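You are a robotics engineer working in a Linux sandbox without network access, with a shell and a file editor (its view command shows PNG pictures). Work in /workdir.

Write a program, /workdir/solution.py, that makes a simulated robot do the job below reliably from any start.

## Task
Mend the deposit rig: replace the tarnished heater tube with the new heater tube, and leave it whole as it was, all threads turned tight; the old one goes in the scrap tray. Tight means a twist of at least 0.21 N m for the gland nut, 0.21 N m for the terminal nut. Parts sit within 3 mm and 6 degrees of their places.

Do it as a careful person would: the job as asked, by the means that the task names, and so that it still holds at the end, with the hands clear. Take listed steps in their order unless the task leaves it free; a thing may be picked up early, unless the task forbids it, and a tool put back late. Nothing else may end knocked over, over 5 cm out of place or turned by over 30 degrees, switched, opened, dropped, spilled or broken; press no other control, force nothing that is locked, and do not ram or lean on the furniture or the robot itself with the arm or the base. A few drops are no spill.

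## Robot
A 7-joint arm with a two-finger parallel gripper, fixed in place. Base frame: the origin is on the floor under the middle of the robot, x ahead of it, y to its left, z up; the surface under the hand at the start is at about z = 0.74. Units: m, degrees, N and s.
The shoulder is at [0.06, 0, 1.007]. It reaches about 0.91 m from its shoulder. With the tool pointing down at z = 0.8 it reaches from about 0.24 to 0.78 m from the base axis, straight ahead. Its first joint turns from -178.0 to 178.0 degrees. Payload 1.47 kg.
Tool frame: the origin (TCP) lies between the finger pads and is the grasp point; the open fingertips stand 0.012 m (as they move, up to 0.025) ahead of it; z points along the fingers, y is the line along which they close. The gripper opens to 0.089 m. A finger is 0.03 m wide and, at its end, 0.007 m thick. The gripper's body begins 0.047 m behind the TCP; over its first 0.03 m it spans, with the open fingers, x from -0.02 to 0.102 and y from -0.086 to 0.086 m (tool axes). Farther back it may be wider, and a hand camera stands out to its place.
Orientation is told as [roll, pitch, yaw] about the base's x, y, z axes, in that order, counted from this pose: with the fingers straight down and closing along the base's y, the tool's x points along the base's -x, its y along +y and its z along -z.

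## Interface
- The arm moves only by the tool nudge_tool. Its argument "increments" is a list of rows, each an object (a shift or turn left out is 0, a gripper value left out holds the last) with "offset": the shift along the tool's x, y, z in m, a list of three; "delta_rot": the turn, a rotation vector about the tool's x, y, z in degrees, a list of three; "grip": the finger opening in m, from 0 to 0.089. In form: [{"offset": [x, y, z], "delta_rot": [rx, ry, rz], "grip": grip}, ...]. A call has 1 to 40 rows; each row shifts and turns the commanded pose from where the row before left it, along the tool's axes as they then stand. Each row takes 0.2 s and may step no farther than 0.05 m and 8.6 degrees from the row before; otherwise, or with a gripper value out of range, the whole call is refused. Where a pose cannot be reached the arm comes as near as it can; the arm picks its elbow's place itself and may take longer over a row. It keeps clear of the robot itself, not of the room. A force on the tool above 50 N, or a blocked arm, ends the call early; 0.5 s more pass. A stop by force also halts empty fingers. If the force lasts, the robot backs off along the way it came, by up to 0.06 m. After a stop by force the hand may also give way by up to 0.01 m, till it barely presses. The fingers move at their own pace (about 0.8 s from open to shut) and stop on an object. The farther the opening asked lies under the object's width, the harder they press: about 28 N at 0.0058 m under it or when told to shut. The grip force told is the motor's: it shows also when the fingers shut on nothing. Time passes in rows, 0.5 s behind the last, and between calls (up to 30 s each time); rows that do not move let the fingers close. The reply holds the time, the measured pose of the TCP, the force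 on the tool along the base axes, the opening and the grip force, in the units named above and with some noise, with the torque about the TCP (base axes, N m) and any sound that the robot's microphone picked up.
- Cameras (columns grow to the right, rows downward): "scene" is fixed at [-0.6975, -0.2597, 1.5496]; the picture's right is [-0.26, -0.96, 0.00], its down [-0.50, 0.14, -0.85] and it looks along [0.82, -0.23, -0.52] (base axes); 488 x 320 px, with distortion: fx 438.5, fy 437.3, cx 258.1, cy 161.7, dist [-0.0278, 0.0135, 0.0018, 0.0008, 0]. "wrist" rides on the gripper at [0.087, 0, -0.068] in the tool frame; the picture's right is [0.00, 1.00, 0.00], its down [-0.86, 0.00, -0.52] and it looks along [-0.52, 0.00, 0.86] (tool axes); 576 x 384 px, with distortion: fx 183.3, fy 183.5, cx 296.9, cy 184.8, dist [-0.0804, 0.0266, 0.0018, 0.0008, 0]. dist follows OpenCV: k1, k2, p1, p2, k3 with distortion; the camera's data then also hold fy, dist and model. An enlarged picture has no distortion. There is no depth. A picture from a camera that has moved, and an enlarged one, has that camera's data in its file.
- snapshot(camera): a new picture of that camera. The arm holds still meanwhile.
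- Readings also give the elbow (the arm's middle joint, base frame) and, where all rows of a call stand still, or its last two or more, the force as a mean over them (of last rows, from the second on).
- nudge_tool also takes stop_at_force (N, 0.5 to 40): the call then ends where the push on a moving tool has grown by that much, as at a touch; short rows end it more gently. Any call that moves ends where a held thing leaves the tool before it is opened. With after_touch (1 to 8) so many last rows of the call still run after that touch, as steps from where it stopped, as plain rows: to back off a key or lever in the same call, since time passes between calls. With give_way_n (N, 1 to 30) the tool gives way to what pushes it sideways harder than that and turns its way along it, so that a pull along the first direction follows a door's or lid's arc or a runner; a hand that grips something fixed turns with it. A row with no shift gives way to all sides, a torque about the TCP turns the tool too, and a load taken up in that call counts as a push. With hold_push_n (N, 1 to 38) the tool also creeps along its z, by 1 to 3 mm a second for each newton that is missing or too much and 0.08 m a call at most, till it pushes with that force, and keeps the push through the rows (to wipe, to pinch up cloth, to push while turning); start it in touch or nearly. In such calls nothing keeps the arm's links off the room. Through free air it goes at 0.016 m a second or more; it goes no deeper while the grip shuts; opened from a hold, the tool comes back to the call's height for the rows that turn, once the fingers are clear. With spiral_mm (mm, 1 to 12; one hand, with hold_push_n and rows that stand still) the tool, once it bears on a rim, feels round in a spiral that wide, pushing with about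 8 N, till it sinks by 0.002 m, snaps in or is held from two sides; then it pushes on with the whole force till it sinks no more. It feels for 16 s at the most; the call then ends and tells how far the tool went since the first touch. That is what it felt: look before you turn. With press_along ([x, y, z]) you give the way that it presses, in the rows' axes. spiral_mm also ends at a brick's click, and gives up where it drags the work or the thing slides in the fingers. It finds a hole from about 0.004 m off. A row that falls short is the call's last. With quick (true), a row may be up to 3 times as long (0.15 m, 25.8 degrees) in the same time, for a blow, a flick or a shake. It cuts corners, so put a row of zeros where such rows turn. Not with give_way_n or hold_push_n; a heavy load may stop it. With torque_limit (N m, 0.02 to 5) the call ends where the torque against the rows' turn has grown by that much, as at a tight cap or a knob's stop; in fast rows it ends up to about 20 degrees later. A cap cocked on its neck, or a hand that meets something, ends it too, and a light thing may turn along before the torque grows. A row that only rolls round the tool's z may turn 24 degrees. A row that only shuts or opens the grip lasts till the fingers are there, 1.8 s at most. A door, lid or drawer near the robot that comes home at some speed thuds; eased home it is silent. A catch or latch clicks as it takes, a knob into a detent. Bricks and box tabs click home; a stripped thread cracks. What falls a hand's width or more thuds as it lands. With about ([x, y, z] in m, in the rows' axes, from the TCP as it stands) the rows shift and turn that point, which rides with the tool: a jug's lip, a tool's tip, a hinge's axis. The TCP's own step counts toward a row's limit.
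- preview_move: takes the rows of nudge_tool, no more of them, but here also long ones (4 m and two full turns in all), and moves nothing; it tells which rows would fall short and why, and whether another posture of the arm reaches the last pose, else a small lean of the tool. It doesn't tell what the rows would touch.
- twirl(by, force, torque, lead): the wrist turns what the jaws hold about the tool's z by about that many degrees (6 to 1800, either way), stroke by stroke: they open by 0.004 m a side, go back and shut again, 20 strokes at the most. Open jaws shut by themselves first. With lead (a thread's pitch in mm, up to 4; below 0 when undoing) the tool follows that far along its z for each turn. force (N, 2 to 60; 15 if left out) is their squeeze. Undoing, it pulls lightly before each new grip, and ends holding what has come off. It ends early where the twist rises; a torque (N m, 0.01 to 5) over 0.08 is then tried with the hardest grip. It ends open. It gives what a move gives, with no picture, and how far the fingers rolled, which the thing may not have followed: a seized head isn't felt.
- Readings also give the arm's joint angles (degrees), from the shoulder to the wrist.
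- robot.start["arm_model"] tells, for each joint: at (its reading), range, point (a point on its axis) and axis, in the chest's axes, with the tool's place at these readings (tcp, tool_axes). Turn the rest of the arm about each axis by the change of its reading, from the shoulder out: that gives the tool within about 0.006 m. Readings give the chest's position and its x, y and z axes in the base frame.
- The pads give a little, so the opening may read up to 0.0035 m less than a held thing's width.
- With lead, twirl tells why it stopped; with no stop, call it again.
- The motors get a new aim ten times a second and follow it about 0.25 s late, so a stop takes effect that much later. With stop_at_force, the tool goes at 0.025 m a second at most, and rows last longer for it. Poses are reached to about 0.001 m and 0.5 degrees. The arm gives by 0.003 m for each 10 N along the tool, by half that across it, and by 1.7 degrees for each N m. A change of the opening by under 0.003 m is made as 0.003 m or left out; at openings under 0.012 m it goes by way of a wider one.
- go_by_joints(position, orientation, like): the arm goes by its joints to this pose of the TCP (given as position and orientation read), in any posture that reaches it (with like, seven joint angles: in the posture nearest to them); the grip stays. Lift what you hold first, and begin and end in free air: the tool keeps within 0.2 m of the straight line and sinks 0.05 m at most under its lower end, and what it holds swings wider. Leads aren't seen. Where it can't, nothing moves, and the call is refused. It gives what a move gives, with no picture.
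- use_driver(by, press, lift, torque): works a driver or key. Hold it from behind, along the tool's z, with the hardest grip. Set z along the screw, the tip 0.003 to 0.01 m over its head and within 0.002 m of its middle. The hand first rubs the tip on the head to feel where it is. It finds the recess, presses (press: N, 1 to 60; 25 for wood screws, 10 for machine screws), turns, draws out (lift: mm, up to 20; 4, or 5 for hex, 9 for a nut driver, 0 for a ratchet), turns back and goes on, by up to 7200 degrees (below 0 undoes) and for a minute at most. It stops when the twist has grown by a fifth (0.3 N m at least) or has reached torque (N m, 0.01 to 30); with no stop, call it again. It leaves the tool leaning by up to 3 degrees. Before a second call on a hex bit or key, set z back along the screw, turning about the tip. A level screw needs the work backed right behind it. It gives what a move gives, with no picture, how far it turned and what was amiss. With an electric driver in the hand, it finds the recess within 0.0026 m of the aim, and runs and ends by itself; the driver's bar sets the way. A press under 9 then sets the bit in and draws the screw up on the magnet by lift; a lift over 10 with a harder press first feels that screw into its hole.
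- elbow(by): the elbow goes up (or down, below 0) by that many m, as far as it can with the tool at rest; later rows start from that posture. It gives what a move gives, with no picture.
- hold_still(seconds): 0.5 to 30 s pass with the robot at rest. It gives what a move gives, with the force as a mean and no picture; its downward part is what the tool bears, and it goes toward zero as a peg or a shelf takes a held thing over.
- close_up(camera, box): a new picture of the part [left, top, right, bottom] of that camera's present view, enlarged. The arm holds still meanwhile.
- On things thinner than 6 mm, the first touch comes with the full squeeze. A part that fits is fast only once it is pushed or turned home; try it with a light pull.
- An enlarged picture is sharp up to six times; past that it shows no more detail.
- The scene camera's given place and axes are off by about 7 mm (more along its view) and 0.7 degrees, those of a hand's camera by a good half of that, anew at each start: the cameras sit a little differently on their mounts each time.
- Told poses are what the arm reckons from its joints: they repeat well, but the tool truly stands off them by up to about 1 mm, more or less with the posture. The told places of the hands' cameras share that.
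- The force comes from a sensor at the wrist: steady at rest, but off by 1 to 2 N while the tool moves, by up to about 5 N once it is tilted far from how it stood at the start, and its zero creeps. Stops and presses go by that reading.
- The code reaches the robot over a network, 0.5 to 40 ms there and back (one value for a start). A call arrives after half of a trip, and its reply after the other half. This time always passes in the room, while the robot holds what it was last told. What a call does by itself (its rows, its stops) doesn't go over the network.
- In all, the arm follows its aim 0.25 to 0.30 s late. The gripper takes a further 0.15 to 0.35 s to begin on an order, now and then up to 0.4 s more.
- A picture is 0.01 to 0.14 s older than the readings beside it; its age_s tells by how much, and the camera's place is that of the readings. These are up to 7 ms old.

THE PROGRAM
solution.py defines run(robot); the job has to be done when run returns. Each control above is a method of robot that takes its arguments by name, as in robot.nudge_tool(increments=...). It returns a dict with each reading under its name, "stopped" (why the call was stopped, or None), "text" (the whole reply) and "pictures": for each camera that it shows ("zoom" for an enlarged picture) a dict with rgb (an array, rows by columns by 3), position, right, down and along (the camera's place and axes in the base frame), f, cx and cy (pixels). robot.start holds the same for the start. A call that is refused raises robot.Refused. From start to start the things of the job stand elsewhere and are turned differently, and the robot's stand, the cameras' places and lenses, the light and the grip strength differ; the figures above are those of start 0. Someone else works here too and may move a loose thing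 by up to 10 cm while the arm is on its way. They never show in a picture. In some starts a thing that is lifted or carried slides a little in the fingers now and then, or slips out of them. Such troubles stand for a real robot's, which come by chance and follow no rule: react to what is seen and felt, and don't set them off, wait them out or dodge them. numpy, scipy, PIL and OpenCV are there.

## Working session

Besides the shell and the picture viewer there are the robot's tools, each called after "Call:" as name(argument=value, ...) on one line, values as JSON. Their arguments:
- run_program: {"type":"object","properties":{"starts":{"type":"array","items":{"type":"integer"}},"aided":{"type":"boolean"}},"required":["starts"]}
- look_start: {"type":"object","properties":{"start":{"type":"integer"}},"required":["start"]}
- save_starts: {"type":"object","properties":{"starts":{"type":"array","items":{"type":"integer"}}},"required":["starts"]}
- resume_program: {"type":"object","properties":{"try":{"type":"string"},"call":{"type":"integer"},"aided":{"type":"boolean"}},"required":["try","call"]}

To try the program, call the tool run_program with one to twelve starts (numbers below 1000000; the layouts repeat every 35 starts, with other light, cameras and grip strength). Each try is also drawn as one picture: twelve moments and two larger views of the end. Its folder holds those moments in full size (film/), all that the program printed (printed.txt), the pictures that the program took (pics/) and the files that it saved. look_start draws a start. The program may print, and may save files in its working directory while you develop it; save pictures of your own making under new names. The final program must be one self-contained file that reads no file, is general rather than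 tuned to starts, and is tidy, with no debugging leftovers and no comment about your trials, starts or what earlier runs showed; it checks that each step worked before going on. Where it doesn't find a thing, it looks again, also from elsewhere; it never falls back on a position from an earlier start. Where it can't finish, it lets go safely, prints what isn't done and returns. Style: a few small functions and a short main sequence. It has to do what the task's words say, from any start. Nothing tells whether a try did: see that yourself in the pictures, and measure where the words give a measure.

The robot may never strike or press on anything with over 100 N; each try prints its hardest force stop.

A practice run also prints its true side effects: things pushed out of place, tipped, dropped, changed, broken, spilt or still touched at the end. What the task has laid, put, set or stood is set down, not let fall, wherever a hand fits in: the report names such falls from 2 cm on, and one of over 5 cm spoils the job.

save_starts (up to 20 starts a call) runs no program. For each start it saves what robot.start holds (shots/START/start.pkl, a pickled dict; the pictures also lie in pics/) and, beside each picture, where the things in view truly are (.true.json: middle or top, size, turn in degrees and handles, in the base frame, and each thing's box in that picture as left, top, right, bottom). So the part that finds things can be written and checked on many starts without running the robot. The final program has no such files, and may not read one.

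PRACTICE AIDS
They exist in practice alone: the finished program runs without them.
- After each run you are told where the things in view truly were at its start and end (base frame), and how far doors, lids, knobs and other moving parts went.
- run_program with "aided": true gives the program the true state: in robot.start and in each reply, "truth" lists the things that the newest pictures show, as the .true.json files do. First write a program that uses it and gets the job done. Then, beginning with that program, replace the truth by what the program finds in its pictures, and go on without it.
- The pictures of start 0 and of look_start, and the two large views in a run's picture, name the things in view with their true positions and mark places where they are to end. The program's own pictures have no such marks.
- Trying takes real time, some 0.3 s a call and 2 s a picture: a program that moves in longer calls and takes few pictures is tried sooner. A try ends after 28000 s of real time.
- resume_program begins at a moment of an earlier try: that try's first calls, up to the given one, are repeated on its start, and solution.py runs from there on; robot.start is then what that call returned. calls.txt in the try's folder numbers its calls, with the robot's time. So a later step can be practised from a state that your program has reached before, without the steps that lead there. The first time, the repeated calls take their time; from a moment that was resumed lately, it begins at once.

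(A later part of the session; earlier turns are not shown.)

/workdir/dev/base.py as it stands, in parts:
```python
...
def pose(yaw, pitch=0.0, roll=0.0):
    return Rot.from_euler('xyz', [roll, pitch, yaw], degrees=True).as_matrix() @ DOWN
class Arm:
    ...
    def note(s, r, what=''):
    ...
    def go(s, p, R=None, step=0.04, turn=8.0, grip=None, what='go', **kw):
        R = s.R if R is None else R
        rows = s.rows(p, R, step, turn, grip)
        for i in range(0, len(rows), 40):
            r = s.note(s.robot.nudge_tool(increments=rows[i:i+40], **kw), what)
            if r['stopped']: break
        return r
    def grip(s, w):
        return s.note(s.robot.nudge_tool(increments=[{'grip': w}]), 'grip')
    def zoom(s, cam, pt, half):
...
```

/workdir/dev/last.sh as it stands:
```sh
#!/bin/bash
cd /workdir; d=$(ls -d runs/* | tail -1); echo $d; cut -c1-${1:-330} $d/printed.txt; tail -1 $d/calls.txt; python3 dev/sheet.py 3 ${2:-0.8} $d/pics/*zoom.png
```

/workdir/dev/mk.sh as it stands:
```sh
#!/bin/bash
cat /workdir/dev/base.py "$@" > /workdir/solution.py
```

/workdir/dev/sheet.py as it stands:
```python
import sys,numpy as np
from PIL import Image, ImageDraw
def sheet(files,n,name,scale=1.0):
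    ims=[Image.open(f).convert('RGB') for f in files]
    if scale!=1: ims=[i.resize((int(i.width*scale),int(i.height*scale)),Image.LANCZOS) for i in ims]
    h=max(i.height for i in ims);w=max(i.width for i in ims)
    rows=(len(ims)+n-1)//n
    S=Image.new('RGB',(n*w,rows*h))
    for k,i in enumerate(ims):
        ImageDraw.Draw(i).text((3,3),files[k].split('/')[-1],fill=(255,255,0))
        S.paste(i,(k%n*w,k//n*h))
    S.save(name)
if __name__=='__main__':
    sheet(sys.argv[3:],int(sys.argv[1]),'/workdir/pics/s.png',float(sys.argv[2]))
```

Call:
resume_program(try="004_start3", call=42, aided=true)

```text
start 3: the program ran to its end; ended at 152 s after 22 calls; force stops 0; side effects: none; picture: runs/005_start3/film.png
truly, at the start (base frame, m): new heater tube middle [0.536, 0.196, 0.824], turned -72.0 degrees; bus bar middle [0.665, 0.07, 0.895], turned 0.0 degrees; gland nut middle [0.61, 0.07, 0.867], turned 0.0 degrees; terminal nut middle [0.665, 0.07, 0.908], turned 0.0 degrees; tray top [0.65, -0.18, 0.744], turned -90.0 degrees
truly, at the end (base frame, m): new heater tube middle [0.536, 0.196, 0.824], turned -72.0 degrees; bus bar middle [0.665, 0.07, 0.895], turned 0.0 degrees; gland nut middle [0.61, 0.07, 0.867], turned 0.0 degrees; terminal nut middle [0.665, 0.07, 0.912], turned 0.0 degrees; tarnished heater tube middle [0.61, 0.07, 0.834], turned 0.0 degrees; tray top [0.65, -0.18, 0.744], turned -90.0 degrees; heater tube holder middle [0.529, 0.219, 0.762], turned -72.0 degrees; leaflet middle [0.957, 0.095, 0.873], turned -103.0 degrees; scrap tray middle [0.65, -0.18, 0.751], turned -90.0 degrees
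 [0.0, 0.2, -179.9] F [0.0, -0.1, -0.1] T [0.02, 0.0, 0.0] w 0.0502 0.1 q7 8.3  
     >> mean force: [0.0, -0.11, -0.1]
zero t 47.0 p [0.6656, 0.07, 0.9257] o [0.0, 0.2, -179.9] F [0.0, -0.1, -0.1] T [0.01, 0.0, 0.0] w 0.0502 0.0 q7 8.3  
     >> mean force: [-0.01, -0.11, -0.09]
zero t 47.8 p [0.6656, 0.0701, 0.9257] o [0.0, 0.2, -179.9] F [0.0, -0.1, -0.1] T [0.01, 0.0, 0.0] w 0.0502 0.1 q7 8.3  
     >> mean force: [-0.01, -0.11, -0.1]
+x t 48.5 p [0.6656, 0.07, 0.9257] o [0.0, 0.2, -179.9] F [0.0, -0.1, -0.1] T [0.02, 0.01, 0.0] w 0.0502 0.0 q7 8.3  
+x t 49.2 p [0.6656, 0.07, 0.9257] o [0.0, 0.2, -179.9] F [0.0, -0.1, -0.1] T [0.02, 0.0, 0.0] w 0.0502 0.1 q7 8.3  
+x t 50.0 p [0.6663, 0.0705, 0.9257] o [0.0, 0.2, -179.9] F [0.1, -0.2, -0.1] T [0.03, 0.02, 0.01] w 0.0502 0.1 q7 8.3  
+x t 50.7 p [0.6663, 0.0704, 0.9257] o [0.0, 0.2, -179.9] F [0.2, -0.3, -0.1] T [0.04, 0.03, 0.01] w 0.0502 0.0 q7 8.3  
-x t 51.5 p [0.6663, 0.0704, 0.9257] o [0.0, 0.2, -179.9] F [0.1, -0.2, -0.1] T [0.03, 0.01, 0.01] w 0.0502 0.0 q7 8.3  
-x t 52.2 p [0.6663, 0.0704, 0.9257] o [0.0, 0.2, -179.9] F [0.1, -0.2, -0.1] T [0.04, 0.02, 0.01] w 0.0502 0.1 q7 8.3  
-x t 53.0 p [0.6654, 0.0699, 0.9257] o [0.0, 0.2, -179.9] F [0.1, -0.1, -0.2] T [0.02, 0.03, 0.0] w 0.0502 0.1 q7 8.3  
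-x t 53.7 p [0.6654, 0.0699, 0.9257] o [0.0, 0.2, -179.9] F [0.1, -0.1, -0.2] T [0.03, 0.02, 0.0] w 0.0502 0.1 q7 8.3  
go t 54.4 p [0.6647, 0.0706, 0.9274] o [-0.2, -0.5, -179.9] F [0.0, -0.2, -0.2] T [0.03, 0.01, 0.01] w 0.0502 0.1 q7 8.2  
go t 55.2 p [0.6648, 0.0697, 0.9283] o [0.0, 0.2, -179.9] F [0.0, 0.1, 0.2] T [-0.02, -0.01, 0.0] w 0.0502 0.0 q7 8.2  
grip t 56.3 p [0.6648, 0.0695, 0.9282] o [0.0, 0.2, -179.9] F [0.2, 0.2, -0.1] T [-0.03, 0.02, 0.01] w 0.036 0.0 q7 8.2  
     >> mean force: [0.13, 0.2, -0.05]
twirl t 89.4 p [0.6643, 0.0704, 0.9293] o [0.1, 0.1, -0.4] F [-0.1, -0.1, 0.2] T [0.03, -0.01, 0.01] w 0.0419 0.1 q7 -162.0  
     >> mean force: [-0.05, -0.12, 0.06] | fingers rolled: -360.0 | strokes: 4
{'name': 'terminal nut', 'centre': [0.665, 0.07, 0.91], 'size': [0.028, 0.028, 0.017], 'yaw': 0.0, 'tilt': 0, 'foot_top_z': [0.901, 0.918]}
twirl t 152.2 p [0.6649, 0.0707, 0.9323] o [-0.8, 0.3, -0.3] F [-0.2, -0.4, 0.0] T [0.06, -0.02, 0.01] w 0.0419 0.1 q7 -162.4  
     >> mean force: [-0.14, -0.43, -0.02] | fingers rolled: -720.0 | strokes: 5
{'name': 'terminal nut', 'centre': [0.665, 0.07, 0.912], 'size': [0.028, 0.028, 0.017], 'yaw': 0.0, 'tilt': 0, 'foot_top_z': [0.904, 0.921]}
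```

```bash
cd /workdir; dev/last.sh 500 | head -24
```

```text
runs/005_start3
start t 45.5 p [0.6656, 0.0701, 0.9257] o [0.0, 0.2, -179.9] F [0.0, -0.1, -0.1] T [0.01, 0.01, 0.0] w 0.0502 0.1 q7 8.3  
     >> 4.00 times; it has an f, cx and cy of its own
zero t 46.3 p [0.6656, 0.0701, 0.9257] o [0.0, 0.2, -179.9] F [0.0, -0.1, -0.1] T [0.02, 0.0, 0.0] w 0.0502 0.1 q7 8.3  
     >> mean force: [0.0, -0.11, -0.1]
zero t 47.0 p [0.6656, 0.07, 0.9257] o [0.0, 0.2, -179.9] F [0.0, -0.1, -0.1] T [0.01, 0.0, 0.0] w 0.0502 0.0 q7 8.3  
     >> mean force: [-0.01, -0.11, -0.09]
zero t 47.8 p [0.6656, 0.0701, 0.9257] o [0.0, 0.2, -179.9] F [0.0, -0.1, -0.1] T [0.01, 0.0, 0.0] w 0.0502 0.1 q7 8.3  
     >> mean force: [-0.01, -0.11, -0.1]
+x t 48.5 p [0.6656, 0.07, 0.9257] o [0.0, 0.2, -179.9] F [0.0, -0.1, -0.1] T [0.02, 0.01, 0.0] w 0.0502 0.0 q7 8.3  
+x t 49.2 p [0.6656, 0.07, 0.9257] o [0.0, 0.2, -179.9] F [0.0, -0.1, -0.1] T [0.02, 0.0, 0.0] w 0.0502 0.1 q7 8.3  
+x t 50.0 p [0.6663, 0.0705, 0.9257] o [0.0, 0.2, -179.9] F [0.1, -0.2, -0.1] T [0.03, 0.02, 0.01] w 0.0502 0.1 q7 8.3  
+x t 50.7 p [0.6663, 0.0704, 0.9257] o [0.0, 0.2, -179.9] F [0.2, -0.3, -0.1] T [0.04, 0.03, 0.01] w 0.0502 0.0 q7 8.3  
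-x t 51.5 p [0.6663, 0.0704, 0.9257] o [0.0, 0.2, -179.9] F [0.1, -0.2, -0.1] T [0.03, 0.01, 0.01] w 0.0502 0.0 q7 8.3  
-x t 52.2 p [0.6663, 0.0704, 0.9257] o [0.0, 0.2, -179.9] F [0.1, -0.2, -0.1] T [0.04, 0.02, 0.01] w 0.0502 0.1 q7 8.3  
-x t 53.0 p [0.6654, 0.0699, 0.9257] o [0.0, 0.2, -179.9] F [0.1, -0.1, -0.2] T [0.02, 0.03, 0.0] w 0.0502 0.1 q7 8.3  
-x t 53.7 p [0.6654, 0.0699, 0.9257] o [0.0, 0.2, -179.9] F [0.1, -0.1, -0.2] T [0.03, 0.02, 0.0] w 0.0502 0.1 q7 8.3  
go t 54.4 p [0.6647, 0.0706, 0.9274] o [-0.2, -0.5, -179.9] F [0.0, -0.2, -0.2] T [0.03, 0.01, 0.01] w 0.0502 0.1 q7 8.2  
go t 55.2 p [0.6648, 0.0697, 0.9283] o [0.0, 0.2, -179.9] F [0.0, 0.1, 0.2] T [-0.02, -0.01, 0.0] w 0.0502 0.0 q7 8.2  
grip t 56.3 p [0.6648, 0.0695, 0.9282] o [0.0, 0.2, -179.9] F [0.2, 0.2, -0.1] T [-0.03, 0.02, 0.01] w 0.036 0.0 q7 8.2  
     >> mean force: [0.13, 0.2, -0.05]
twirl t 89.4 p [0.6643, 0.0704, 0.9293] o [0.1, 0.1, -0.4] F [-0.1, -0.1, 0.2] T [0.03, -0.01, 0.01] w 0.0419 0.1 q7 -162.0  
     >> mean force: [-0.05, -0.12, 0.06] | fingers rolled: -360.0 | strokes: 4
{'name': 'terminal nut', 'centre': [0.665, 0.07, 0.91], 'size': [0.028, 0.028, 0.017], 'yaw': 0.0, 'tilt': 0, 'foot_top_z': [0.901, 0.918]}
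```

View /workdir/pics/s.png

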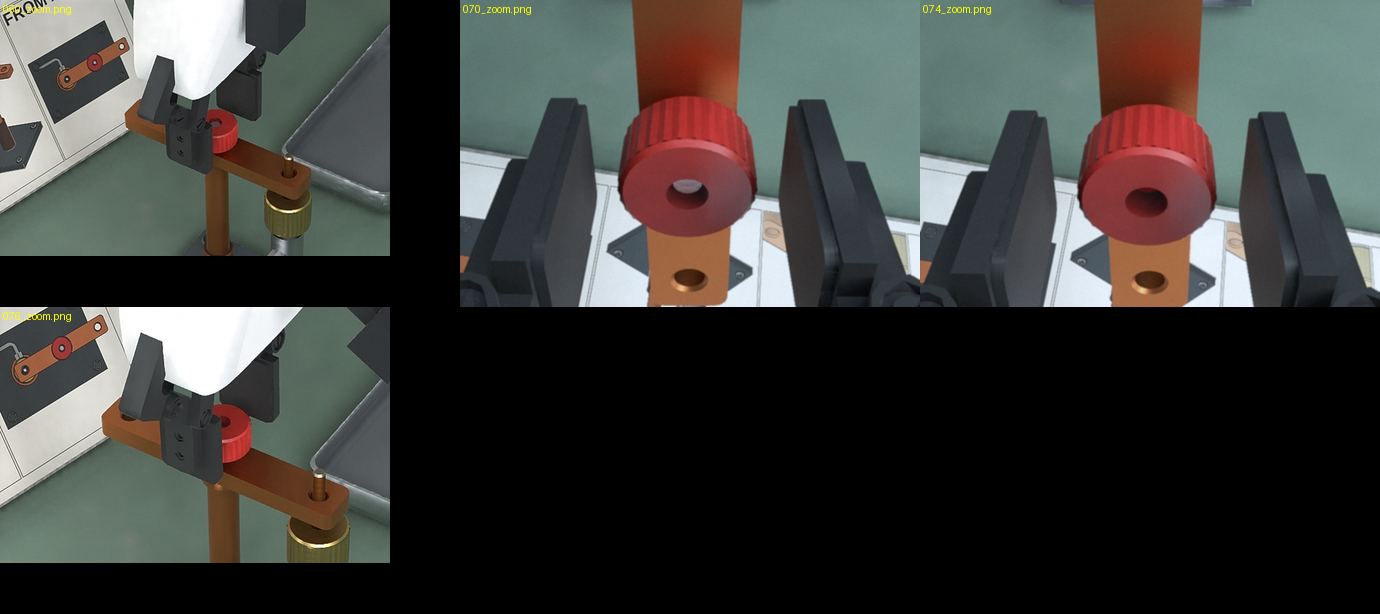

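```bash
cd /workdir; cat > dev/e4.py <<'EOF'
def run(robot):
    a = Arm(robot)
    T = a.truth
    g = np.array([0.61,0.07,0.867]); t = np.array([0.665,0.07,0.908])
    for i in range(6):
        r=a.note(robot.twirl(by=-1500, force=20, lead=-1.25),'twirl')
        a.zoom('wrist', a.p-[0,0,0.015], 50); print(T['terminal nut'])
        if r['grip_width']<0.03: break
    a.go(a.p+[0,0,0.03])
    a.zoom('wrist', a.p-[0,0,0.015], 50); print(T['terminal nut'])
    a.zoom('scene', t, 30)
EOF
dev/mk.sh dev/e4.py; tail -1 runs/005_start3/calls.txt
```

```text
64 152.3 s close_up
```

Call:
resume_program(try="005_start3", call=64, aided=true)

```text
start 3: the program ran to its end; ended at 260 s after 11 calls; force stops 0; side effects: ht nut is still touched; picture: runs/006_start3/film.png
truly, at the start (base frame, m): new heater tube middle [0.536, 0.196, 0.824], turned -72.0 degrees; bus bar middle [0.665, 0.07, 0.895], turned 0.0 degrees; gland nut middle [0.61, 0.07, 0.867], turned 0.0 degrees; terminal nut middle [0.665, 0.07, 0.908], turned 0.0 degrees; tray top [0.65, -0.18, 0.744], turned -90.0 degrees
truly, at the end (base frame, m): new heater tube middle [0.536, 0.196, 0.824], turned -72.0 degrees; bus bar middle [0.665, 0.07, 0.895], turned 0.0 degrees; gland nut middle [0.61, 0.07, 0.867], turned 0.0 degrees; terminal nut middle [0.665, 0.07, 0.952], turned 179.0 degrees; tarnished heater tube middle [0.61, 0.07, 0.834], turned 0.0 degrees; tray top [0.65, -0.18, 0.744], turned -90.0 degrees; heater tube holder middle [0.529, 0.219, 0.762], turned -72.0 degrees; leaflet middle [0.957, 0.095, 0.873], turned -103.0 degrees; scrap tray middle [0.65, -0.18, 0.751], turned -90.0 degrees
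start t 152.3 p [0.6651, 0.0708, 0.9324] o [-0.8, 0.3, -0.3] F [-0.1, -0.5, 0.0] T [0.08, -0.01, 0.01] w 0.0419 0.1 q7 -162.4  
     >> 5.30 times; it has an f, cx and cy of its own
twirl t 228.0 p [0.6646, 0.0708, 0.9353] o [-0.4, 0.1, -0.5] F [-0.1, -0.3, 0.1] T [0.04, 0.0, 0.01] w 0.0419 0.0 q7 -163.0  
     >> mean force: [-0.26, -0.23, -0.03] | fingers rolled: -900.0 | strokes: 6
{'name': 'terminal nut', 'centre': [0.665, 0.07, 0.915], 'size': [0.028, 0.028, 0.017], 'yaw': 179.0, 'tilt': 0, 'foot_top_z': [0.907, 0.924]}
twirl t 259.0 p [0.6648, 0.0701, 0.942] o [-0.2, -0.1, -0.5] F [-0.1, -0.1, -0.3] T [0.01, -0.01, 0.01] w 0.0281 27.8 q7 -163.3 STOP it has come off its thread and is still held
     >> fingers rolled: -360.0 | strokes: 3 | stopped: it has come off its thread and is still held
{'name': 'terminal nut', 'centre': [0.665, 0.07, 0.922], 'size': [0.028, 0.028, 0.017], 'yaw': 179.0, 'tilt': 1, 'foot_top_z': [0.913, 0.93]}
go t 259.9 p [0.665, 0.0703, 0.972] o [-0.1, -0.1, -0.5] F [0.1, -0.2, 0.2] T [0.03, 0.01, 0.01] w 0.0281 27.8 q7 -163.9  
{'name': 'terminal nut', 'centre': [0.665, 0.07, 0.952], 'size': [0.028, 0.028, 0.017], 'yaw': 179.0, 'tilt': 1, 'foot_top_z': [0.943, 0.96]}
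```

```bash
cd /workdir; dev/last.sh 500 0.7 | tail -1
```

```text
75 260.0 s close_up
```

View /workdir/pics/s.png

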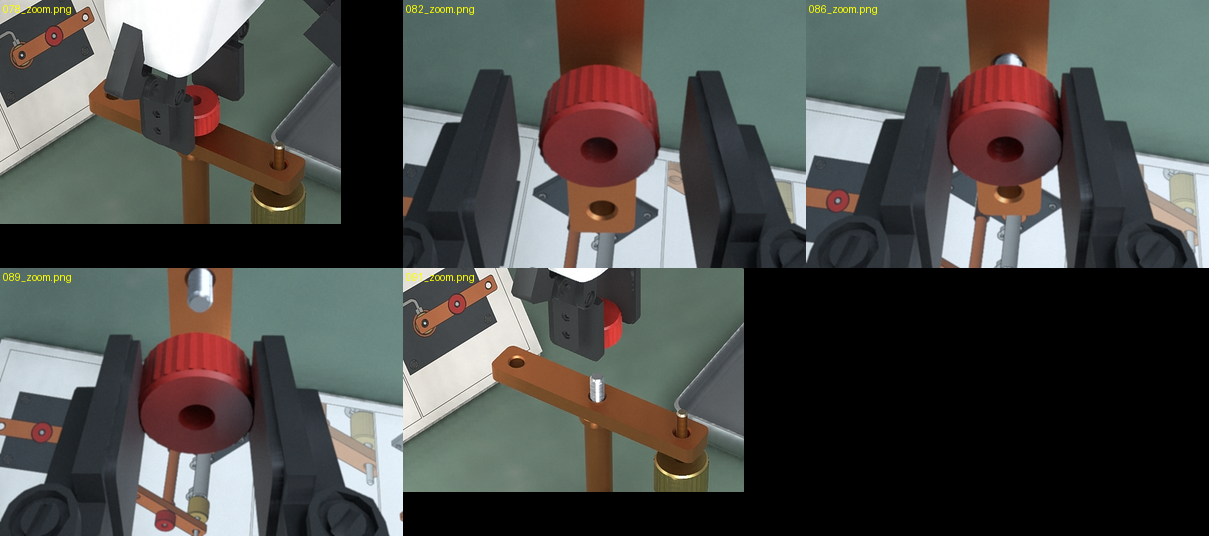

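```bash
cd /workdir; cat > dev/e5.py <<'EOF'
def park(a, xy, yaw, z, opening):
    a.go([a.p[0],a.p[1],1.0])
    a.go([xy[0],xy[1],1.0], pose(90))
    a.go([xy[0],xy[1],z+0.01], pose(yaw))
    a.go([xy[0],xy[1],z-0.01], pose(yaw), step=0.002, stop_at_force=3, what='touch')
    a.grip(opening)
    a.go([xy[0],xy[1],1.0], pose(yaw))
def run(robot):
    a = Arm(robot)
    T = a.truth
    g = np.array([0.61,0.07,0.867]); t = np.array([0.665,0.07,0.908])
    park(a, [0.48,-0.06], 180, 0.769, 0.045)
    a.go([t[0],t[1],1.0], pose(180), grip=0.04)
    a.go([t[0],t[1],0.917], pose(180), step=0.02)
    a.go([t[0],t[1],0.917], pose(180))
    a.grip(0.012)
    a.zoom('wrist', a.p-[0,0,0.015], 70)
    a.go([t[0],t[1],0.95], pose(180), step=0.005, stop_at_force=10)
    a.zoom('wrist', a.p-[0,0,0.015], 70); print(T['bus bar'])
    park(a, [0.46,-0.2], 180, 0.767, 0.04)
    a.go([g[0],g[1],1.0], pose(180), grip=0.045)
    a.zoom('scene', g+[0,0,0.02], 27)
    a.go([g[0],g[1],0.888], pose(180), step=0.02, stop_at_force=10)
    a.go([g[0],g[1],0.888], pose(180))
    a.zoom('wrist', a.p-[0,0,0.015], 70)
    a.zoom('scene', g+[0,0,0.02], 27)
    for i in range(6):
        r=a.note(robot.twirl(by=-1500, force=20, lead=-1.5),'twirl')
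        a.zoom('wrist', a.p-[0,0,0.015], 50); print(T['gland nut'])
        if r['stopped']: break
EOF
dev/mk.sh dev/e5.py
```

```text
(no output)
```

Call:
resume_program(try="006_start3", call=75, aided=true)

```text
start 3: the program ran to its end; ended at 344 s after 39 calls; force stops 0; side effects: none; picture: runs/007_start3/film.png
truly, at the start (base frame, m): new heater tube middle [0.536, 0.196, 0.824], turned -72.0 degrees; bus bar middle [0.665, 0.07, 0.895], turned 0.0 degrees; gland nut middle [0.61, 0.07, 0.867], turned 0.0 degrees; terminal nut middle [0.665, 0.07, 0.908], turned 0.0 degrees; tray top [0.65, -0.18, 0.744], turned -90.0 degrees
truly, at the end (base frame, m): new heater tube middle [0.536, 0.196, 0.824], turned -72.0 degrees; bus bar middle [0.665, 0.07, 0.895], turned 0.0 degrees; gland nut middle [0.61, 0.07, 0.867], turned 0.0 degrees; terminal nut middle [0.478, -0.013, 0.748], turned 52.0 degrees; tarnished heater tube middle [0.61, 0.07, 0.834], turned 0.0 degrees; tray top [0.65, -0.18, 0.744], turned -90.0 degrees; heater tube holder middle [0.529, 0.219, 0.762], turned -72.0 degrees; scrap tray middle [0.65, -0.18, 0.751], turned -90.0 degrees
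 0.009 m and 2.0 degrees)
go t 303.6 p [0.4837, -0.0126, 1.0002] o [11.1, 3.4, 57.6] F [-0.1, -0.4, 0.0] T [0.04, -0.01, 0.0] w 0.0119 0.0 q7 -175.4  
     >> out of reach, approached as far as the arm can: row 1 (row 1: joint 7 at its end (1 is at the shoulder); short by 0.018 m and 8.0 degrees)
touch t 312.1 p [0.4831, -0.0124, 0.9996] o [11.1, 3.3, 58.0] F [0.0, -0.2, 0.0] T [0.03, 0.01, -0.01] w 0.0119 0.0 q7 -175.5  
touch t 320.7 p [0.4831, -0.0124, 0.9996] o [11.1, 3.3, 58.0] F [-0.1, -0.1, 0.0] T [0.02, 0.0, -0.01] w 0.0119 0.0 q7 -175.5  
touch t 329.2 p [0.4831, -0.0124, 0.9996] o [11.1, 3.3, 58.0] F [-0.2, -0.1, 0.1] T [0.02, -0.01, -0.01] w 0.0119 0.0 q7 -175.5  
touch t 336.6 p [0.4831, -0.0124, 0.9996] o [11.1, 3.3, 58.0] F [-0.2, -0.1, 0.1] T [0.02, -0.01, -0.01] w 0.0119 0.1 q7 -175.5  
grip t 337.9 p [0.4831, -0.0124, 0.9996] o [11.1, 3.3, 58.0] F [-0.2, -0.1, 0.1] T [0.02, -0.01, -0.01] w 0.0399 0.0 q7 -175.5  
     >> mean force: [-0.17, -0.14, 0.08]
go t 338.6 p [0.4831, -0.0124, 0.9996] o [11.1, 3.3, 58.0] F [-0.2, -0.1, 0.1] T [0.01, -0.02, -0.01] w 0.0399 0.0 q7 -175.5  
     >> out of reach, approached as far as the arm can: row 1 (row 1: joint 7 at its end (1 is at the shoulder); short by 0.012 m and 8.0 degrees)
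go t 339.9 p [0.4831, -0.0124, 0.9996] o [11.1, 3.3, 58.0] F [-0.2, -0.1, 0.1] T [0.02, -0.01, -0.01] w 0.0449 0.0 q7 -175.5  
     >> out of reach, approached as far as the arm can: row 1 (row 1: joint 7 at its end (1 is at the shoulder); short by 0.009 m and 8.0 degrees)
go t 340.7 p [0.4831, -0.0124, 0.9996] o [11.1, 3.3, 58.0] F [-0.1, -0.1, 0.1] T [0.02, 0.0, -0.01] w 0.0449 0.0 q7 -175.5  
     >> out of reach, approached as far as the arm can: row 1 (row 1: joint 7 at its end (1 is at the shoulder); short by 0.012 m and 8.0 degrees)
go t 341.4 p [0.4831, -0.0124, 0.9996] o [11.1, 3.3, 58.0] F [-0.1, -0.1, 0.1] T [0.01, 0.0, -0.01] w 0.0449 0.1 q7 -175.5  
     >> out of reach, approached as far as the arm can: row 1 (row 1: joint 7 at its end (1 is at the shoulder); short by 0.012 m and 8.0 degrees)
twirl t 344.2 p [0.4831, -0.0124, 0.9996] o [11.1, 3.3, 58.0] F [-0.2, -0.2, 0.1] T [0.02, -0.01, -0.01] w 0.0 23.1 q7 -175.5 STOP the jaws are shut, and hold nothing
     >> mean force: [-0.13, -0.14, 0.07] | fingers rolled: 0.0 | strokes: 0 | stopped: the jaws are shut, and hold nothing
{'name': 'gland nut', 'centre': [0.61, 0.07, 0.867], 'size': [0.03, 0.03, 0.025], 'yaw': 0.0, 'tilt': 0, 'foot_top_z': [0.855, 0.88]}
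```

```bash
cd /workdir; dev/last.sh 200 0.7 | grep -v "^go\|mean force" | head -14; tail -1 $(ls -d runs/* | tail -1)/calls.txt
```

```text
runs/007_start3
start t 260.0 p [0.6652, 0.0703, 0.9723] o [-0.1, -0.1, -0.5] F [0.0, -0.4, -0.1] T [0.06, 0.0, 0.01] w 0.0281 27.7 q7 -163.9  
     >> 5.30 times; it has an f, cx and cy of its own
     >> out of reach, approached as far as the arm can: row 6 (row 6: joint 7 at its end (1 is at the shoulder); short by 0.006 m and 2.0 degrees)
     >> out of reach, approached as far as the arm can: row 1 (row 1: joint 7 at its end (1 is at the shoulder); short by 0.014 m and 8.0 degrees)
touch t 273.5 p [0.5465, -0.0107, 0.9423] o [6.0, 2.7, 44.0] F [0.1, -0.2, 0.0] T [0.03, 0.02, 0.01] w 0.0281 28.2 q7 -175.5  
touch t 282.1 p [0.5171, -0.0139, 0.9044] o [10.3, 4.4, 46.5] F [-0.2, -0.3, 0.1] T [0.03, -0.04, 0.0] w 0.0281 27.7 q7 -175.4  
touch t 290.6 p [0.499, 0.0009, 0.892] o [11.9, 4.4, 50.2] F [-0.2, 0.1, -0.2] T [-0.01, -0.01, -0.01] w 0.0281 28.0 q7 -175.4  
touch t 293.9 p [0.4865, 0.0145, 0.8866] o [12.7, 4.2, 53.2] F [0.1, -0.5, -0.1] T [0.07, 0.03, -0.01] w 0.0281 28.2 q7 -175.3  
grip t 295.1 p [0.4865, 0.0145, 0.8867] o [12.7, 4.2, 53.2] F [0.1, -0.6, 0.0] T [0.07, 0.02, -0.02] w 0.0449 0.0 q7 -175.3  
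     >> out of reach, approached as far as the arm can: row 1 (row 1: joint 2, 7 at its end (1 is at the shoulder); short by 0.008 m and 8.0 degrees)
     >> out of reach, approached as far as the arm can: row 1 (row 1: joint 2, 7 at its end (1 is at the shoulder); short by 0.014 m and 8.0 degrees)
     >> out of reach, approached as far as the arm can: row 1 (row 1: joint 2, 7 at its end (1 is at the shoulder); short by 0.012 m and 8.0 degrees)
     >> out of reach, approached as far as the arm can: row 1 (row 1: joint 2, 7 at its end (1 is at the shoulder); short by 0.012 m and 8.0 degrees)
114 344.2 s close_up
```

View /workdir/pics/s.png

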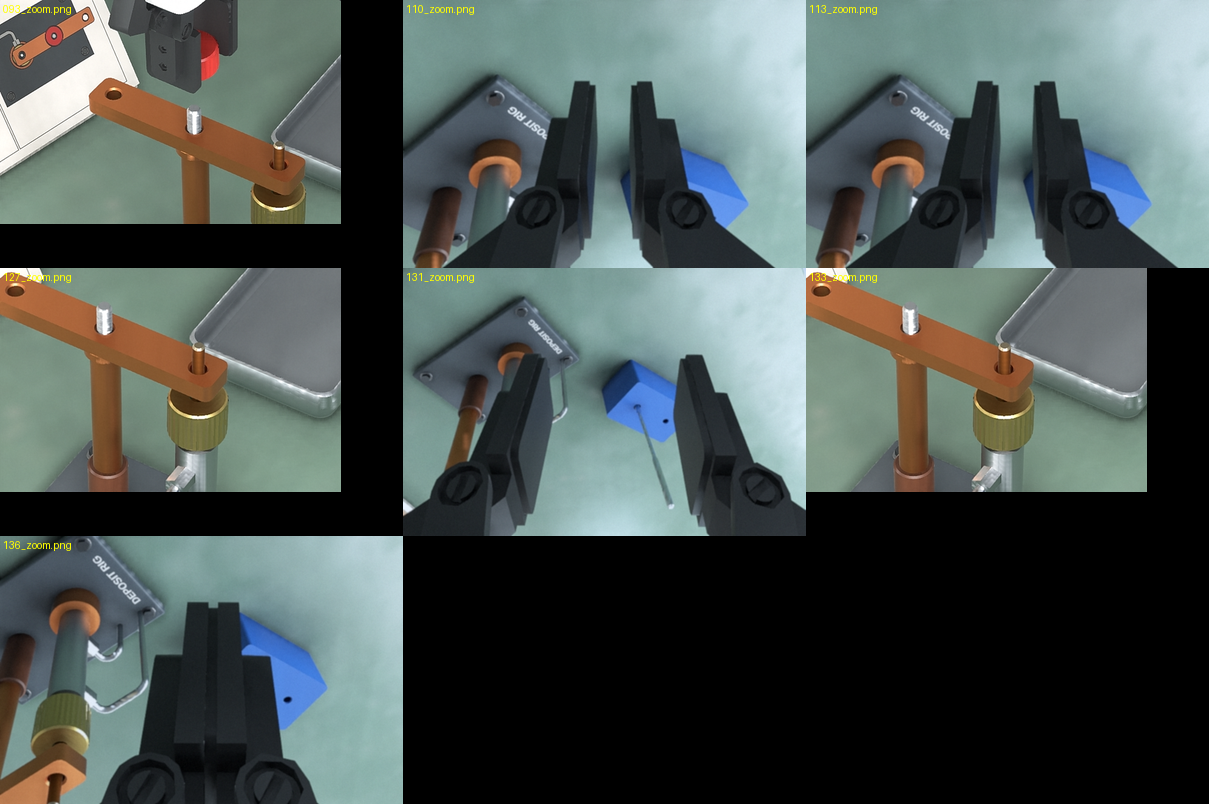

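```bash
cd /workdir; cat > dev/base.py <<'EOF'
import numpy as np, cv2, pickle
from scipy.spatial.transform import Rotation as Rot
DOWN = np.diag([-1.0, 1.0, -1.0])
LOG = open('log.txt','w')
def log(*a):
    print(*a, file=LOG, flush=True)
def rot_of(r):
    return Rot.from_euler('xyz', r['orientation'], degrees=True).as_matrix() @ DOWN
def pose(yaw, pitch=0.0, roll=0.0):
    return Rot.from_euler('xyz', [roll, pitch, yaw], degrees=True).as_matrix() @ DOWN
def Rz(a): return Rot.from_euler('z', a, degrees=True).as_matrix()
def wrap(a): return (a+180)%360-180
def yaw_of(R): return np.degrees(np.arctan2(-R[0,1], R[1,1]))
class Arm:
    def __init__(s, robot):
        s.robot = robot; s.r = robot.start; s.truth = {}; s.note(robot.start, 'start')
    def note(s, r, what=''):
        s.r = r
        for t in r.get('truth', []) or []: s.truth[t['name']] = t
        if 'position' in r:
            s.p = np.array(r['position']); s.R = rot_of(r)
            extra=[l for l in r['text'].split('\n') if l.split(':')[0] not in ('time_s','position','orientation','ft_force','wrist_torque','grip_width','grasp_force','joint angles','elbow','chest position','chest axes','stopped',"joints allow a turn about the tool's z of") and not l.startswith('stopped in row')]
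            log(what, 't', r['time_s'], 'p', r['position'], 'o', r['orientation'], 'F', r['ft_force'], 'T', r['wrist_torque'], 'w', r['grip_width'], r['grasp_force'], 'q7', r['joint angles'][6], ('STOP '+r['stopped'].split(';')[0][:150]) if r['stopped'] else '', ' | '.join(extra))
        return r
    def rows(s, p, R, step=0.04, turn=8.0, grip=None):
        p=np.array(p,float)
        dy = wrap(yaw_of(R)-yaw_of(s.R))
        daz = wrap(np.degrees(np.arctan2(p[1],p[0]-0.06)-np.arctan2(s.p[1],s.p[0]-0.06)))
        q7 = s.r['joint angles'][6]+daz-dy
        if abs(dy)>20 and abs(q7)>180: dy += 360*np.sign(q7)
        rv = Rot.from_matrix(s.R.T @ Rz(-dy) @ R).as_rotvec(degrees=True)
        d = p - s.p
        n = int(max(1, np.ceil(np.linalg.norm(d)/step), np.ceil((abs(dy)+np.linalg.norm(rv))/turn)))
        out = []; C = s.R.copy()
        for i in range(1,n+1):
            N = Rz(dy*i/n) @ s.R @ Rot.from_rotvec(rv*i/n, degrees=True).as_matrix()
            row = {'offset': (C.T @ d / n).tolist(), 'delta_rot': Rot.from_matrix(C.T@N).as_rotvec(degrees=True).tolist()}
            if grip is not None: row['grip'] = grip
            out.append(row); C = N
        return out
    def go(s, p, R=None, step=0.04, turn=8.0, grip=None, what='go', **kw):
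        R = s.R if R is None else R
        rows = s.rows(p, R, step, turn, grip)
        for i in range(0, len(rows), 40):
            r = s.note(s.robot.nudge_tool(increments=rows[i:i+40], **kw), what)
            if 'out of reach' in r['text']: raise RuntimeError('reach')
            if r['stopped']: break
        return r
    def grip(s, w):
        return s.note(s.robot.nudge_tool(increments=[{'grip': w}]), 'grip')
    def zoom(s, cam, pt, half):
        pic = s.robot.snapshot(camera=cam)['pictures'][cam]
        u, v = project(pic, np.array([pt]))[0]
        h, w = pic['rgb'].shape[:2]
        hx = half*w/h
        u = min(max(u, hx), w-hx); v = min(max(v, half), h-half)
        r = s.robot.close_up(camera=cam, box=[int(u-hx), int(v-half), int(u+hx), int(v+half)])
        for t in r.get('truth', []) or []: s.truth[t['name']] = t
        return r['pictures']['zoom']
def project(pic, P):
    d = np.asarray(P, float) - pic['position']
    z = d @ pic['along']; x = d @ pic['right']/z; y = d @ pic['down']/z
    if pic.get('dist') is not None:
        k1,k2,p1,p2,k3 = pic['dist']; r2 = x*x+y*y; g = 1+k1*r2+k2*r2*r2+k3*r2**3
        x, y = x*g+2*p1*x*y+p2*(r2+2*x*x), y*g+p1*(r2+2*y*y)+2*p2*x*y
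    return np.stack([pic['cx']+pic['f']*x, pic['cy']+pic.get('fy',pic['f'])*y], -1)
EOF
cat > dev/last.sh <<'EOF'
#!/bin/bash
cd /workdir; d=$(ls -d runs/* | tail -1); echo $d; cut -c1-${1:-330} $d/log.txt; tail -1 $d/calls.txt; python3 dev/sheet.py 3 ${2:-0.8} $(ls $d/pics/*zoom.png | tail -n +${3:-2})
EOF
sed -i 's/print(/log(/g; s/a.go(\[xy\[0\],xy\[1\],1.0\], pose(90))/a.go([xy[0],xy[1],1.0], pose(yaw))/' dev/e5.py; dev/mk.sh dev/e5.py
```

```text
(no output)
```

Call:
resume_program(try="006_start3", call=75, aided=true)

```text
start 3: the program ran to its end; ended at 434 s after 36 calls; force stops 0; side effects: ht gland is still touched; picture: runs/008_start3/film.png
truly, at the start (base frame, m): new heater tube middle [0.536, 0.196, 0.824], turned -72.0 degrees; bus bar middle [0.665, 0.07, 0.895], turned 0.0 degrees; gland nut middle [0.61, 0.07, 0.867], turned 0.0 degrees; terminal nut middle [0.665, 0.07, 0.908], turned 0.0 degrees; tray top [0.65, -0.18, 0.744], turned -90.0 degrees
truly, at the end (base frame, m): new heater tube middle [0.536, 0.196, 0.824], turned -72.0 degrees; bus bar middle [0.461, -0.201, 0.745], turned 0.0 degrees; gland nut middle [0.61, 0.07, 0.879], turned -159.0 degrees; terminal nut middle [0.481, -0.061, 0.748], turned 0.0 degrees; tarnished heater tube middle [0.61, 0.07, 0.834], turned 0.0 degrees; tray top [0.65, -0.18, 0.744], turned -90.0 degrees; heater tube holder middle [0.529, 0.219, 0.762], turned -72.0 degrees; scrap tray middle [0.65, -0.18, 0.751], turned -90.0 degrees; leaflet middle [0.957, 0.095, 0.873], turned -103.0 degrees
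```

```bash
cd /workdir; dev/last.sh 260 0.7 | grep -v "^go" 
```

```text
runs/008_start3
start t 260.0 p [0.6652, 0.0703, 0.9723] o [-0.1, -0.1, -0.5] F [0.0, -0.4, -0.1] T [0.06, 0.0, 0.01] w 0.0281 27.7 q7 -163.9  5.30 times; it has an f, cx and cy of its own
touch t 269.9 p [0.4802, -0.0602, 0.7691] o [0.0, 0.1, -180.0] F [0.0, -0.3, 0.0] T [0.04, 0.01, 0.01] w 0.0281 28.2 q7 -4.2 STOP stopped in row 8: the force on the tool changed by as much as was asked 
grip t 271.3 p [0.4802, -0.0602, 0.7691] o [0.0, 0.1, -180.0] F [-0.1, -0.4, 0.1] T [0.05, 0.0, 0.01] w 0.0449 0.0 q7 -4.2  mean force: [-0.03, -0.37, 0.13]
grip t 278.7 p [0.6642, 0.0701, 0.9164] o [0.2, -0.1, 179.9] F [-0.1, 0.2, 0.2] T [0.03, -0.01, 0.02] w 0.0221 27.6 q7 12.3  mean force: [-0.06, -0.12, 0.26]
{'name': 'bus bar', 'centre': [0.666, 0.07, 0.929], 'size': [0.134, 0.022, 0.01], 'yaw': 0.0, 'tilt': 1, 'foot_top_z': [0.923, 0.934]}
touch t 287.9 p [0.4603, -0.2004, 0.7665] o [-0.3, 0.2, 180.0] F [-0.2, -0.3, -2.0] T [0.03, -0.02, 0.01] w 0.0221 27.5 q7 -25.2 STOP stopped in row 8: the force on the tool changed by as much as was asked 
grip t 289.1 p [0.4604, -0.2004, 0.7665] o [-0.3, 0.2, 180.0] F [-0.2, -0.2, 0.3] T [0.02, -0.02, 0.01] w 0.0396 0.0 q7 -25.2  mean force: [-0.25, -0.3, -0.33]
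twirl t 361.2 p [0.6099, 0.0705, 0.8915] o [-0.4, 0.6, 20.1] F [-0.1, 0.0, -0.1] T [-0.01, 0.0, 0.0] w 0.0455 0.0 q7 -175.8  mean force: [-0.08, -0.1, -0.12] | fingers rolled: -741.0 | strokes: 6
{'name': 'gland nut', 'centre': [0.61, 0.07, 0.87], 'size': [0.03, 0.03, 0.025], 'yaw': 22.0, 'tilt': 0, 'foot_top_z': [0.858, 0.883]}
twirl t 434.3 p [0.6087, 0.0706, 0.8993] o [-0.6, 0.0, 20.0] F [-0.2, -0.1, -0.9] T [0.01, -0.03, 0.0] w 0.03 27.8 q7 -175.6 STOP it has come off its thread and is still held fingers rolled: -900.0 | strokes: 6
{'name': 'gland nut', 'centre': [0.61, 0.07, 0.879], 'size': [0.03, 0.03, 0.025], 'yaw': -159.0, 'tilt': 1, 'foot_top_z': [0.866, 0.892]}
111 434.3 s close_up
```

View /workdir/pics/s.png

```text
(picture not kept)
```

```bash
cd /workdir
cat > dev/e6.py <<'EOF'
def park(a, xy, yaw, z, opening):
    a.go([a.p[0],a.p[1],1.0])
    a.go([xy[0],xy[1],1.0], pose(yaw))
    a.go([xy[0],xy[1],z+0.01], pose(yaw))
    a.go([xy[0],xy[1],z-0.01], pose(yaw), step=0.002, stop_at_force=3, what='touch')
    a.grip(opening)
    a.go([xy[0],xy[1],1.0], pose(yaw))
def run(robot):
    a = Arm(robot)
    T = a.truth
    g = np.array([0.61,0.07,0.867]); t = np.array([0.665,0.07,0.908])
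    a.go(a.p+[0,0,0.06], step=0.005, stop_at_force=8)
    a.zoom('scene', g+[0,0,0.03], 27)
    park(a, [0.46,0.02], 180, 0.773, 0.045)
    a.zoom('scene', g+[0,0,0.0], 27)
    a.go([g[0],g[1],0.96], pose(90))
    a.zoom('wrist', g, 32)
    a.go([g[0],g[1]+0.03,0.95], pose(90,-0,0)@Rot.from_euler('y',0,degrees=True).as_matrix())
    a.go([g[0],g[1]-0.04,0.89], pose(90))
    a.zoom('wrist', g, 40)
    log(T)
EOF
dev/mk.sh dev/e6.py
```

```text
(no output)
```

Call:
resume_program(try="008_start3", call=111, aided=true)

```text
start 3: the program ran to its end; ended at 456 s after 18 calls; force stops 0; side effects: none; picture: runs/009_start3/film.png
truly, at the start (base frame, m): new heater tube middle [0.536, 0.196, 0.824], turned -72.0 degrees; bus bar middle [0.665, 0.07, 0.895], turned 0.0 degrees; gland nut middle [0.61, 0.07, 0.867], turned 0.0 degrees; terminal nut middle [0.665, 0.07, 0.908], turned 0.0 degrees; tray top [0.65, -0.18, 0.744], turned -90.0 degrees
truly, at the end (base frame, m): new heater tube middle [0.536, 0.196, 0.824], turned -72.0 degrees; insulator bush middle [0.61, 0.07, 0.865], turned 0.0 degrees; bus bar middle [0.461, -0.201, 0.745], turned 0.0 degrees; gland nut middle [0.46, 0.02, 0.753], turned 1.0 degrees; terminal nut middle [0.481, -0.061, 0.748], turned 0.0 degrees; tarnished heater tube middle [0.61, 0.07, 0.835], turned 0.0 degrees; heater tube holder middle [0.529, 0.219, 0.762], turned -72.0 degrees; scrap tray middle [0.65, -0.18, 0.751], turned -90.0 degrees; leaflet middle [0.957, 0.095, 0.873], turned -103.0 degrees
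```

```bash
cd /workdir; dev/last.sh 1900 0.9 | cut -c1-1900 | grep -v "^go" 
```

```text
runs/009_start3
start t 434.3 p [0.6087, 0.0706, 0.8992] o [-0.6, 0.0, 20.0] F [-0.2, -0.1, -0.8] T [0.01, -0.03, 0.01] w 0.03 27.6 q7 -175.6  3.72 times; it has an f, cx and cy of its own
touch t 448.4 p [0.4603, 0.0195, 0.773] o [0.0, -0.2, -180.0] F [-0.5, -0.5, 0.9] T [0.02, 0.0, 0.02] w 0.03 27.7 q7 25.2 STOP stopped in row 8: the force on the tool changed by as much as was asked 
grip t 449.5 p [0.4599, 0.0204, 0.7729] o [0.0, -0.2, -180.0] F [-0.2, -0.6, 0.1] T [0.08, -0.04, 0.02] w 0.0452 0.0 q7 25.3  mean force: [-0.26, -0.64, 0.2]
{'new heater tube': {'name': 'new heater tube', 'centre': [0.536, 0.196, 0.824], 'size': [0.006, 0.006, 0.161], 'yaw': -72.0, 'tilt': 0, 'foot_top_z': [0.744, 0.905]}, 'bus bar': {'name': 'bus bar', 'centre': [0.461, -0.201, 0.745], 'size': [0.134, 0.022, 0.01], 'yaw': 0.0, 'tilt': 0, 'foot_top_z': [0.74, 0.75]}, 'gland nut': {'name': 'gland nut', 'centre': [0.46, 0.02, 0.753], 'size': [0.03, 0.03, 0.025], 'yaw': 1.0, 'tilt': 0, 'foot_top_z': [0.74, 0.765]}, 'terminal nut': {'name': 'terminal nut', 'centre': [0.481, -0.061, 0.748], 'size': [0.028, 0.028, 0.017], 'yaw': 0.0, 'tilt': 0, 'foot_top_z': [0.74, 0.757]}, 'tarnished heater tube': {'name': 'tarnished heater tube', 'centre': [0.61, 0.07, 0.835], 'size': [0.006, 0.006, 0.161], 'yaw': 0.0, 'tilt': 0, 'foot_top_z': [0.754, 0.915]}, 'tray': {'name': 'tray', 'top': [0.65, -0.18, 0.744], 'size': [0.214, 0.094], 'yaw': -90.0}, 'heater tube holder': {'name': 'heater tube holder', 'centre': [0.529, 0.219, 0.762], 'size': [0.096, 0.06, 0.044], 'yaw': -72.0, 'tilt': 0, 'foot_top_z': [0.74, 0.784]}, 'scrap tray': {'name': 'scrap tray', 'centre': [0.65, -0.18, 0.751], 'size': [0.22, 0.1, 0.022], 'yaw':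 -90.0, 'tilt': 0, 'foot_top_z': [0.74, 0.762]}, 'leaflet': {'name': 'leaflet', 'centre': [0.957, 0.095, 0.873], 'size': [0.42, 0.193, 0.265], 'yaw': -103.0, 'tilt': 0, 'foot_top_z': [0.74, 1.005]}, 'insulator bush': {'name': 'insulator bush', 'centre': [0.61, 0.07, 0.865], 'size': [0.015, 0.015, 0.017], 'yaw': 0.0, 'tilt': 0, 'foot_top_z': [0.857, 0.874]}}
129 456.4 s close_up
```

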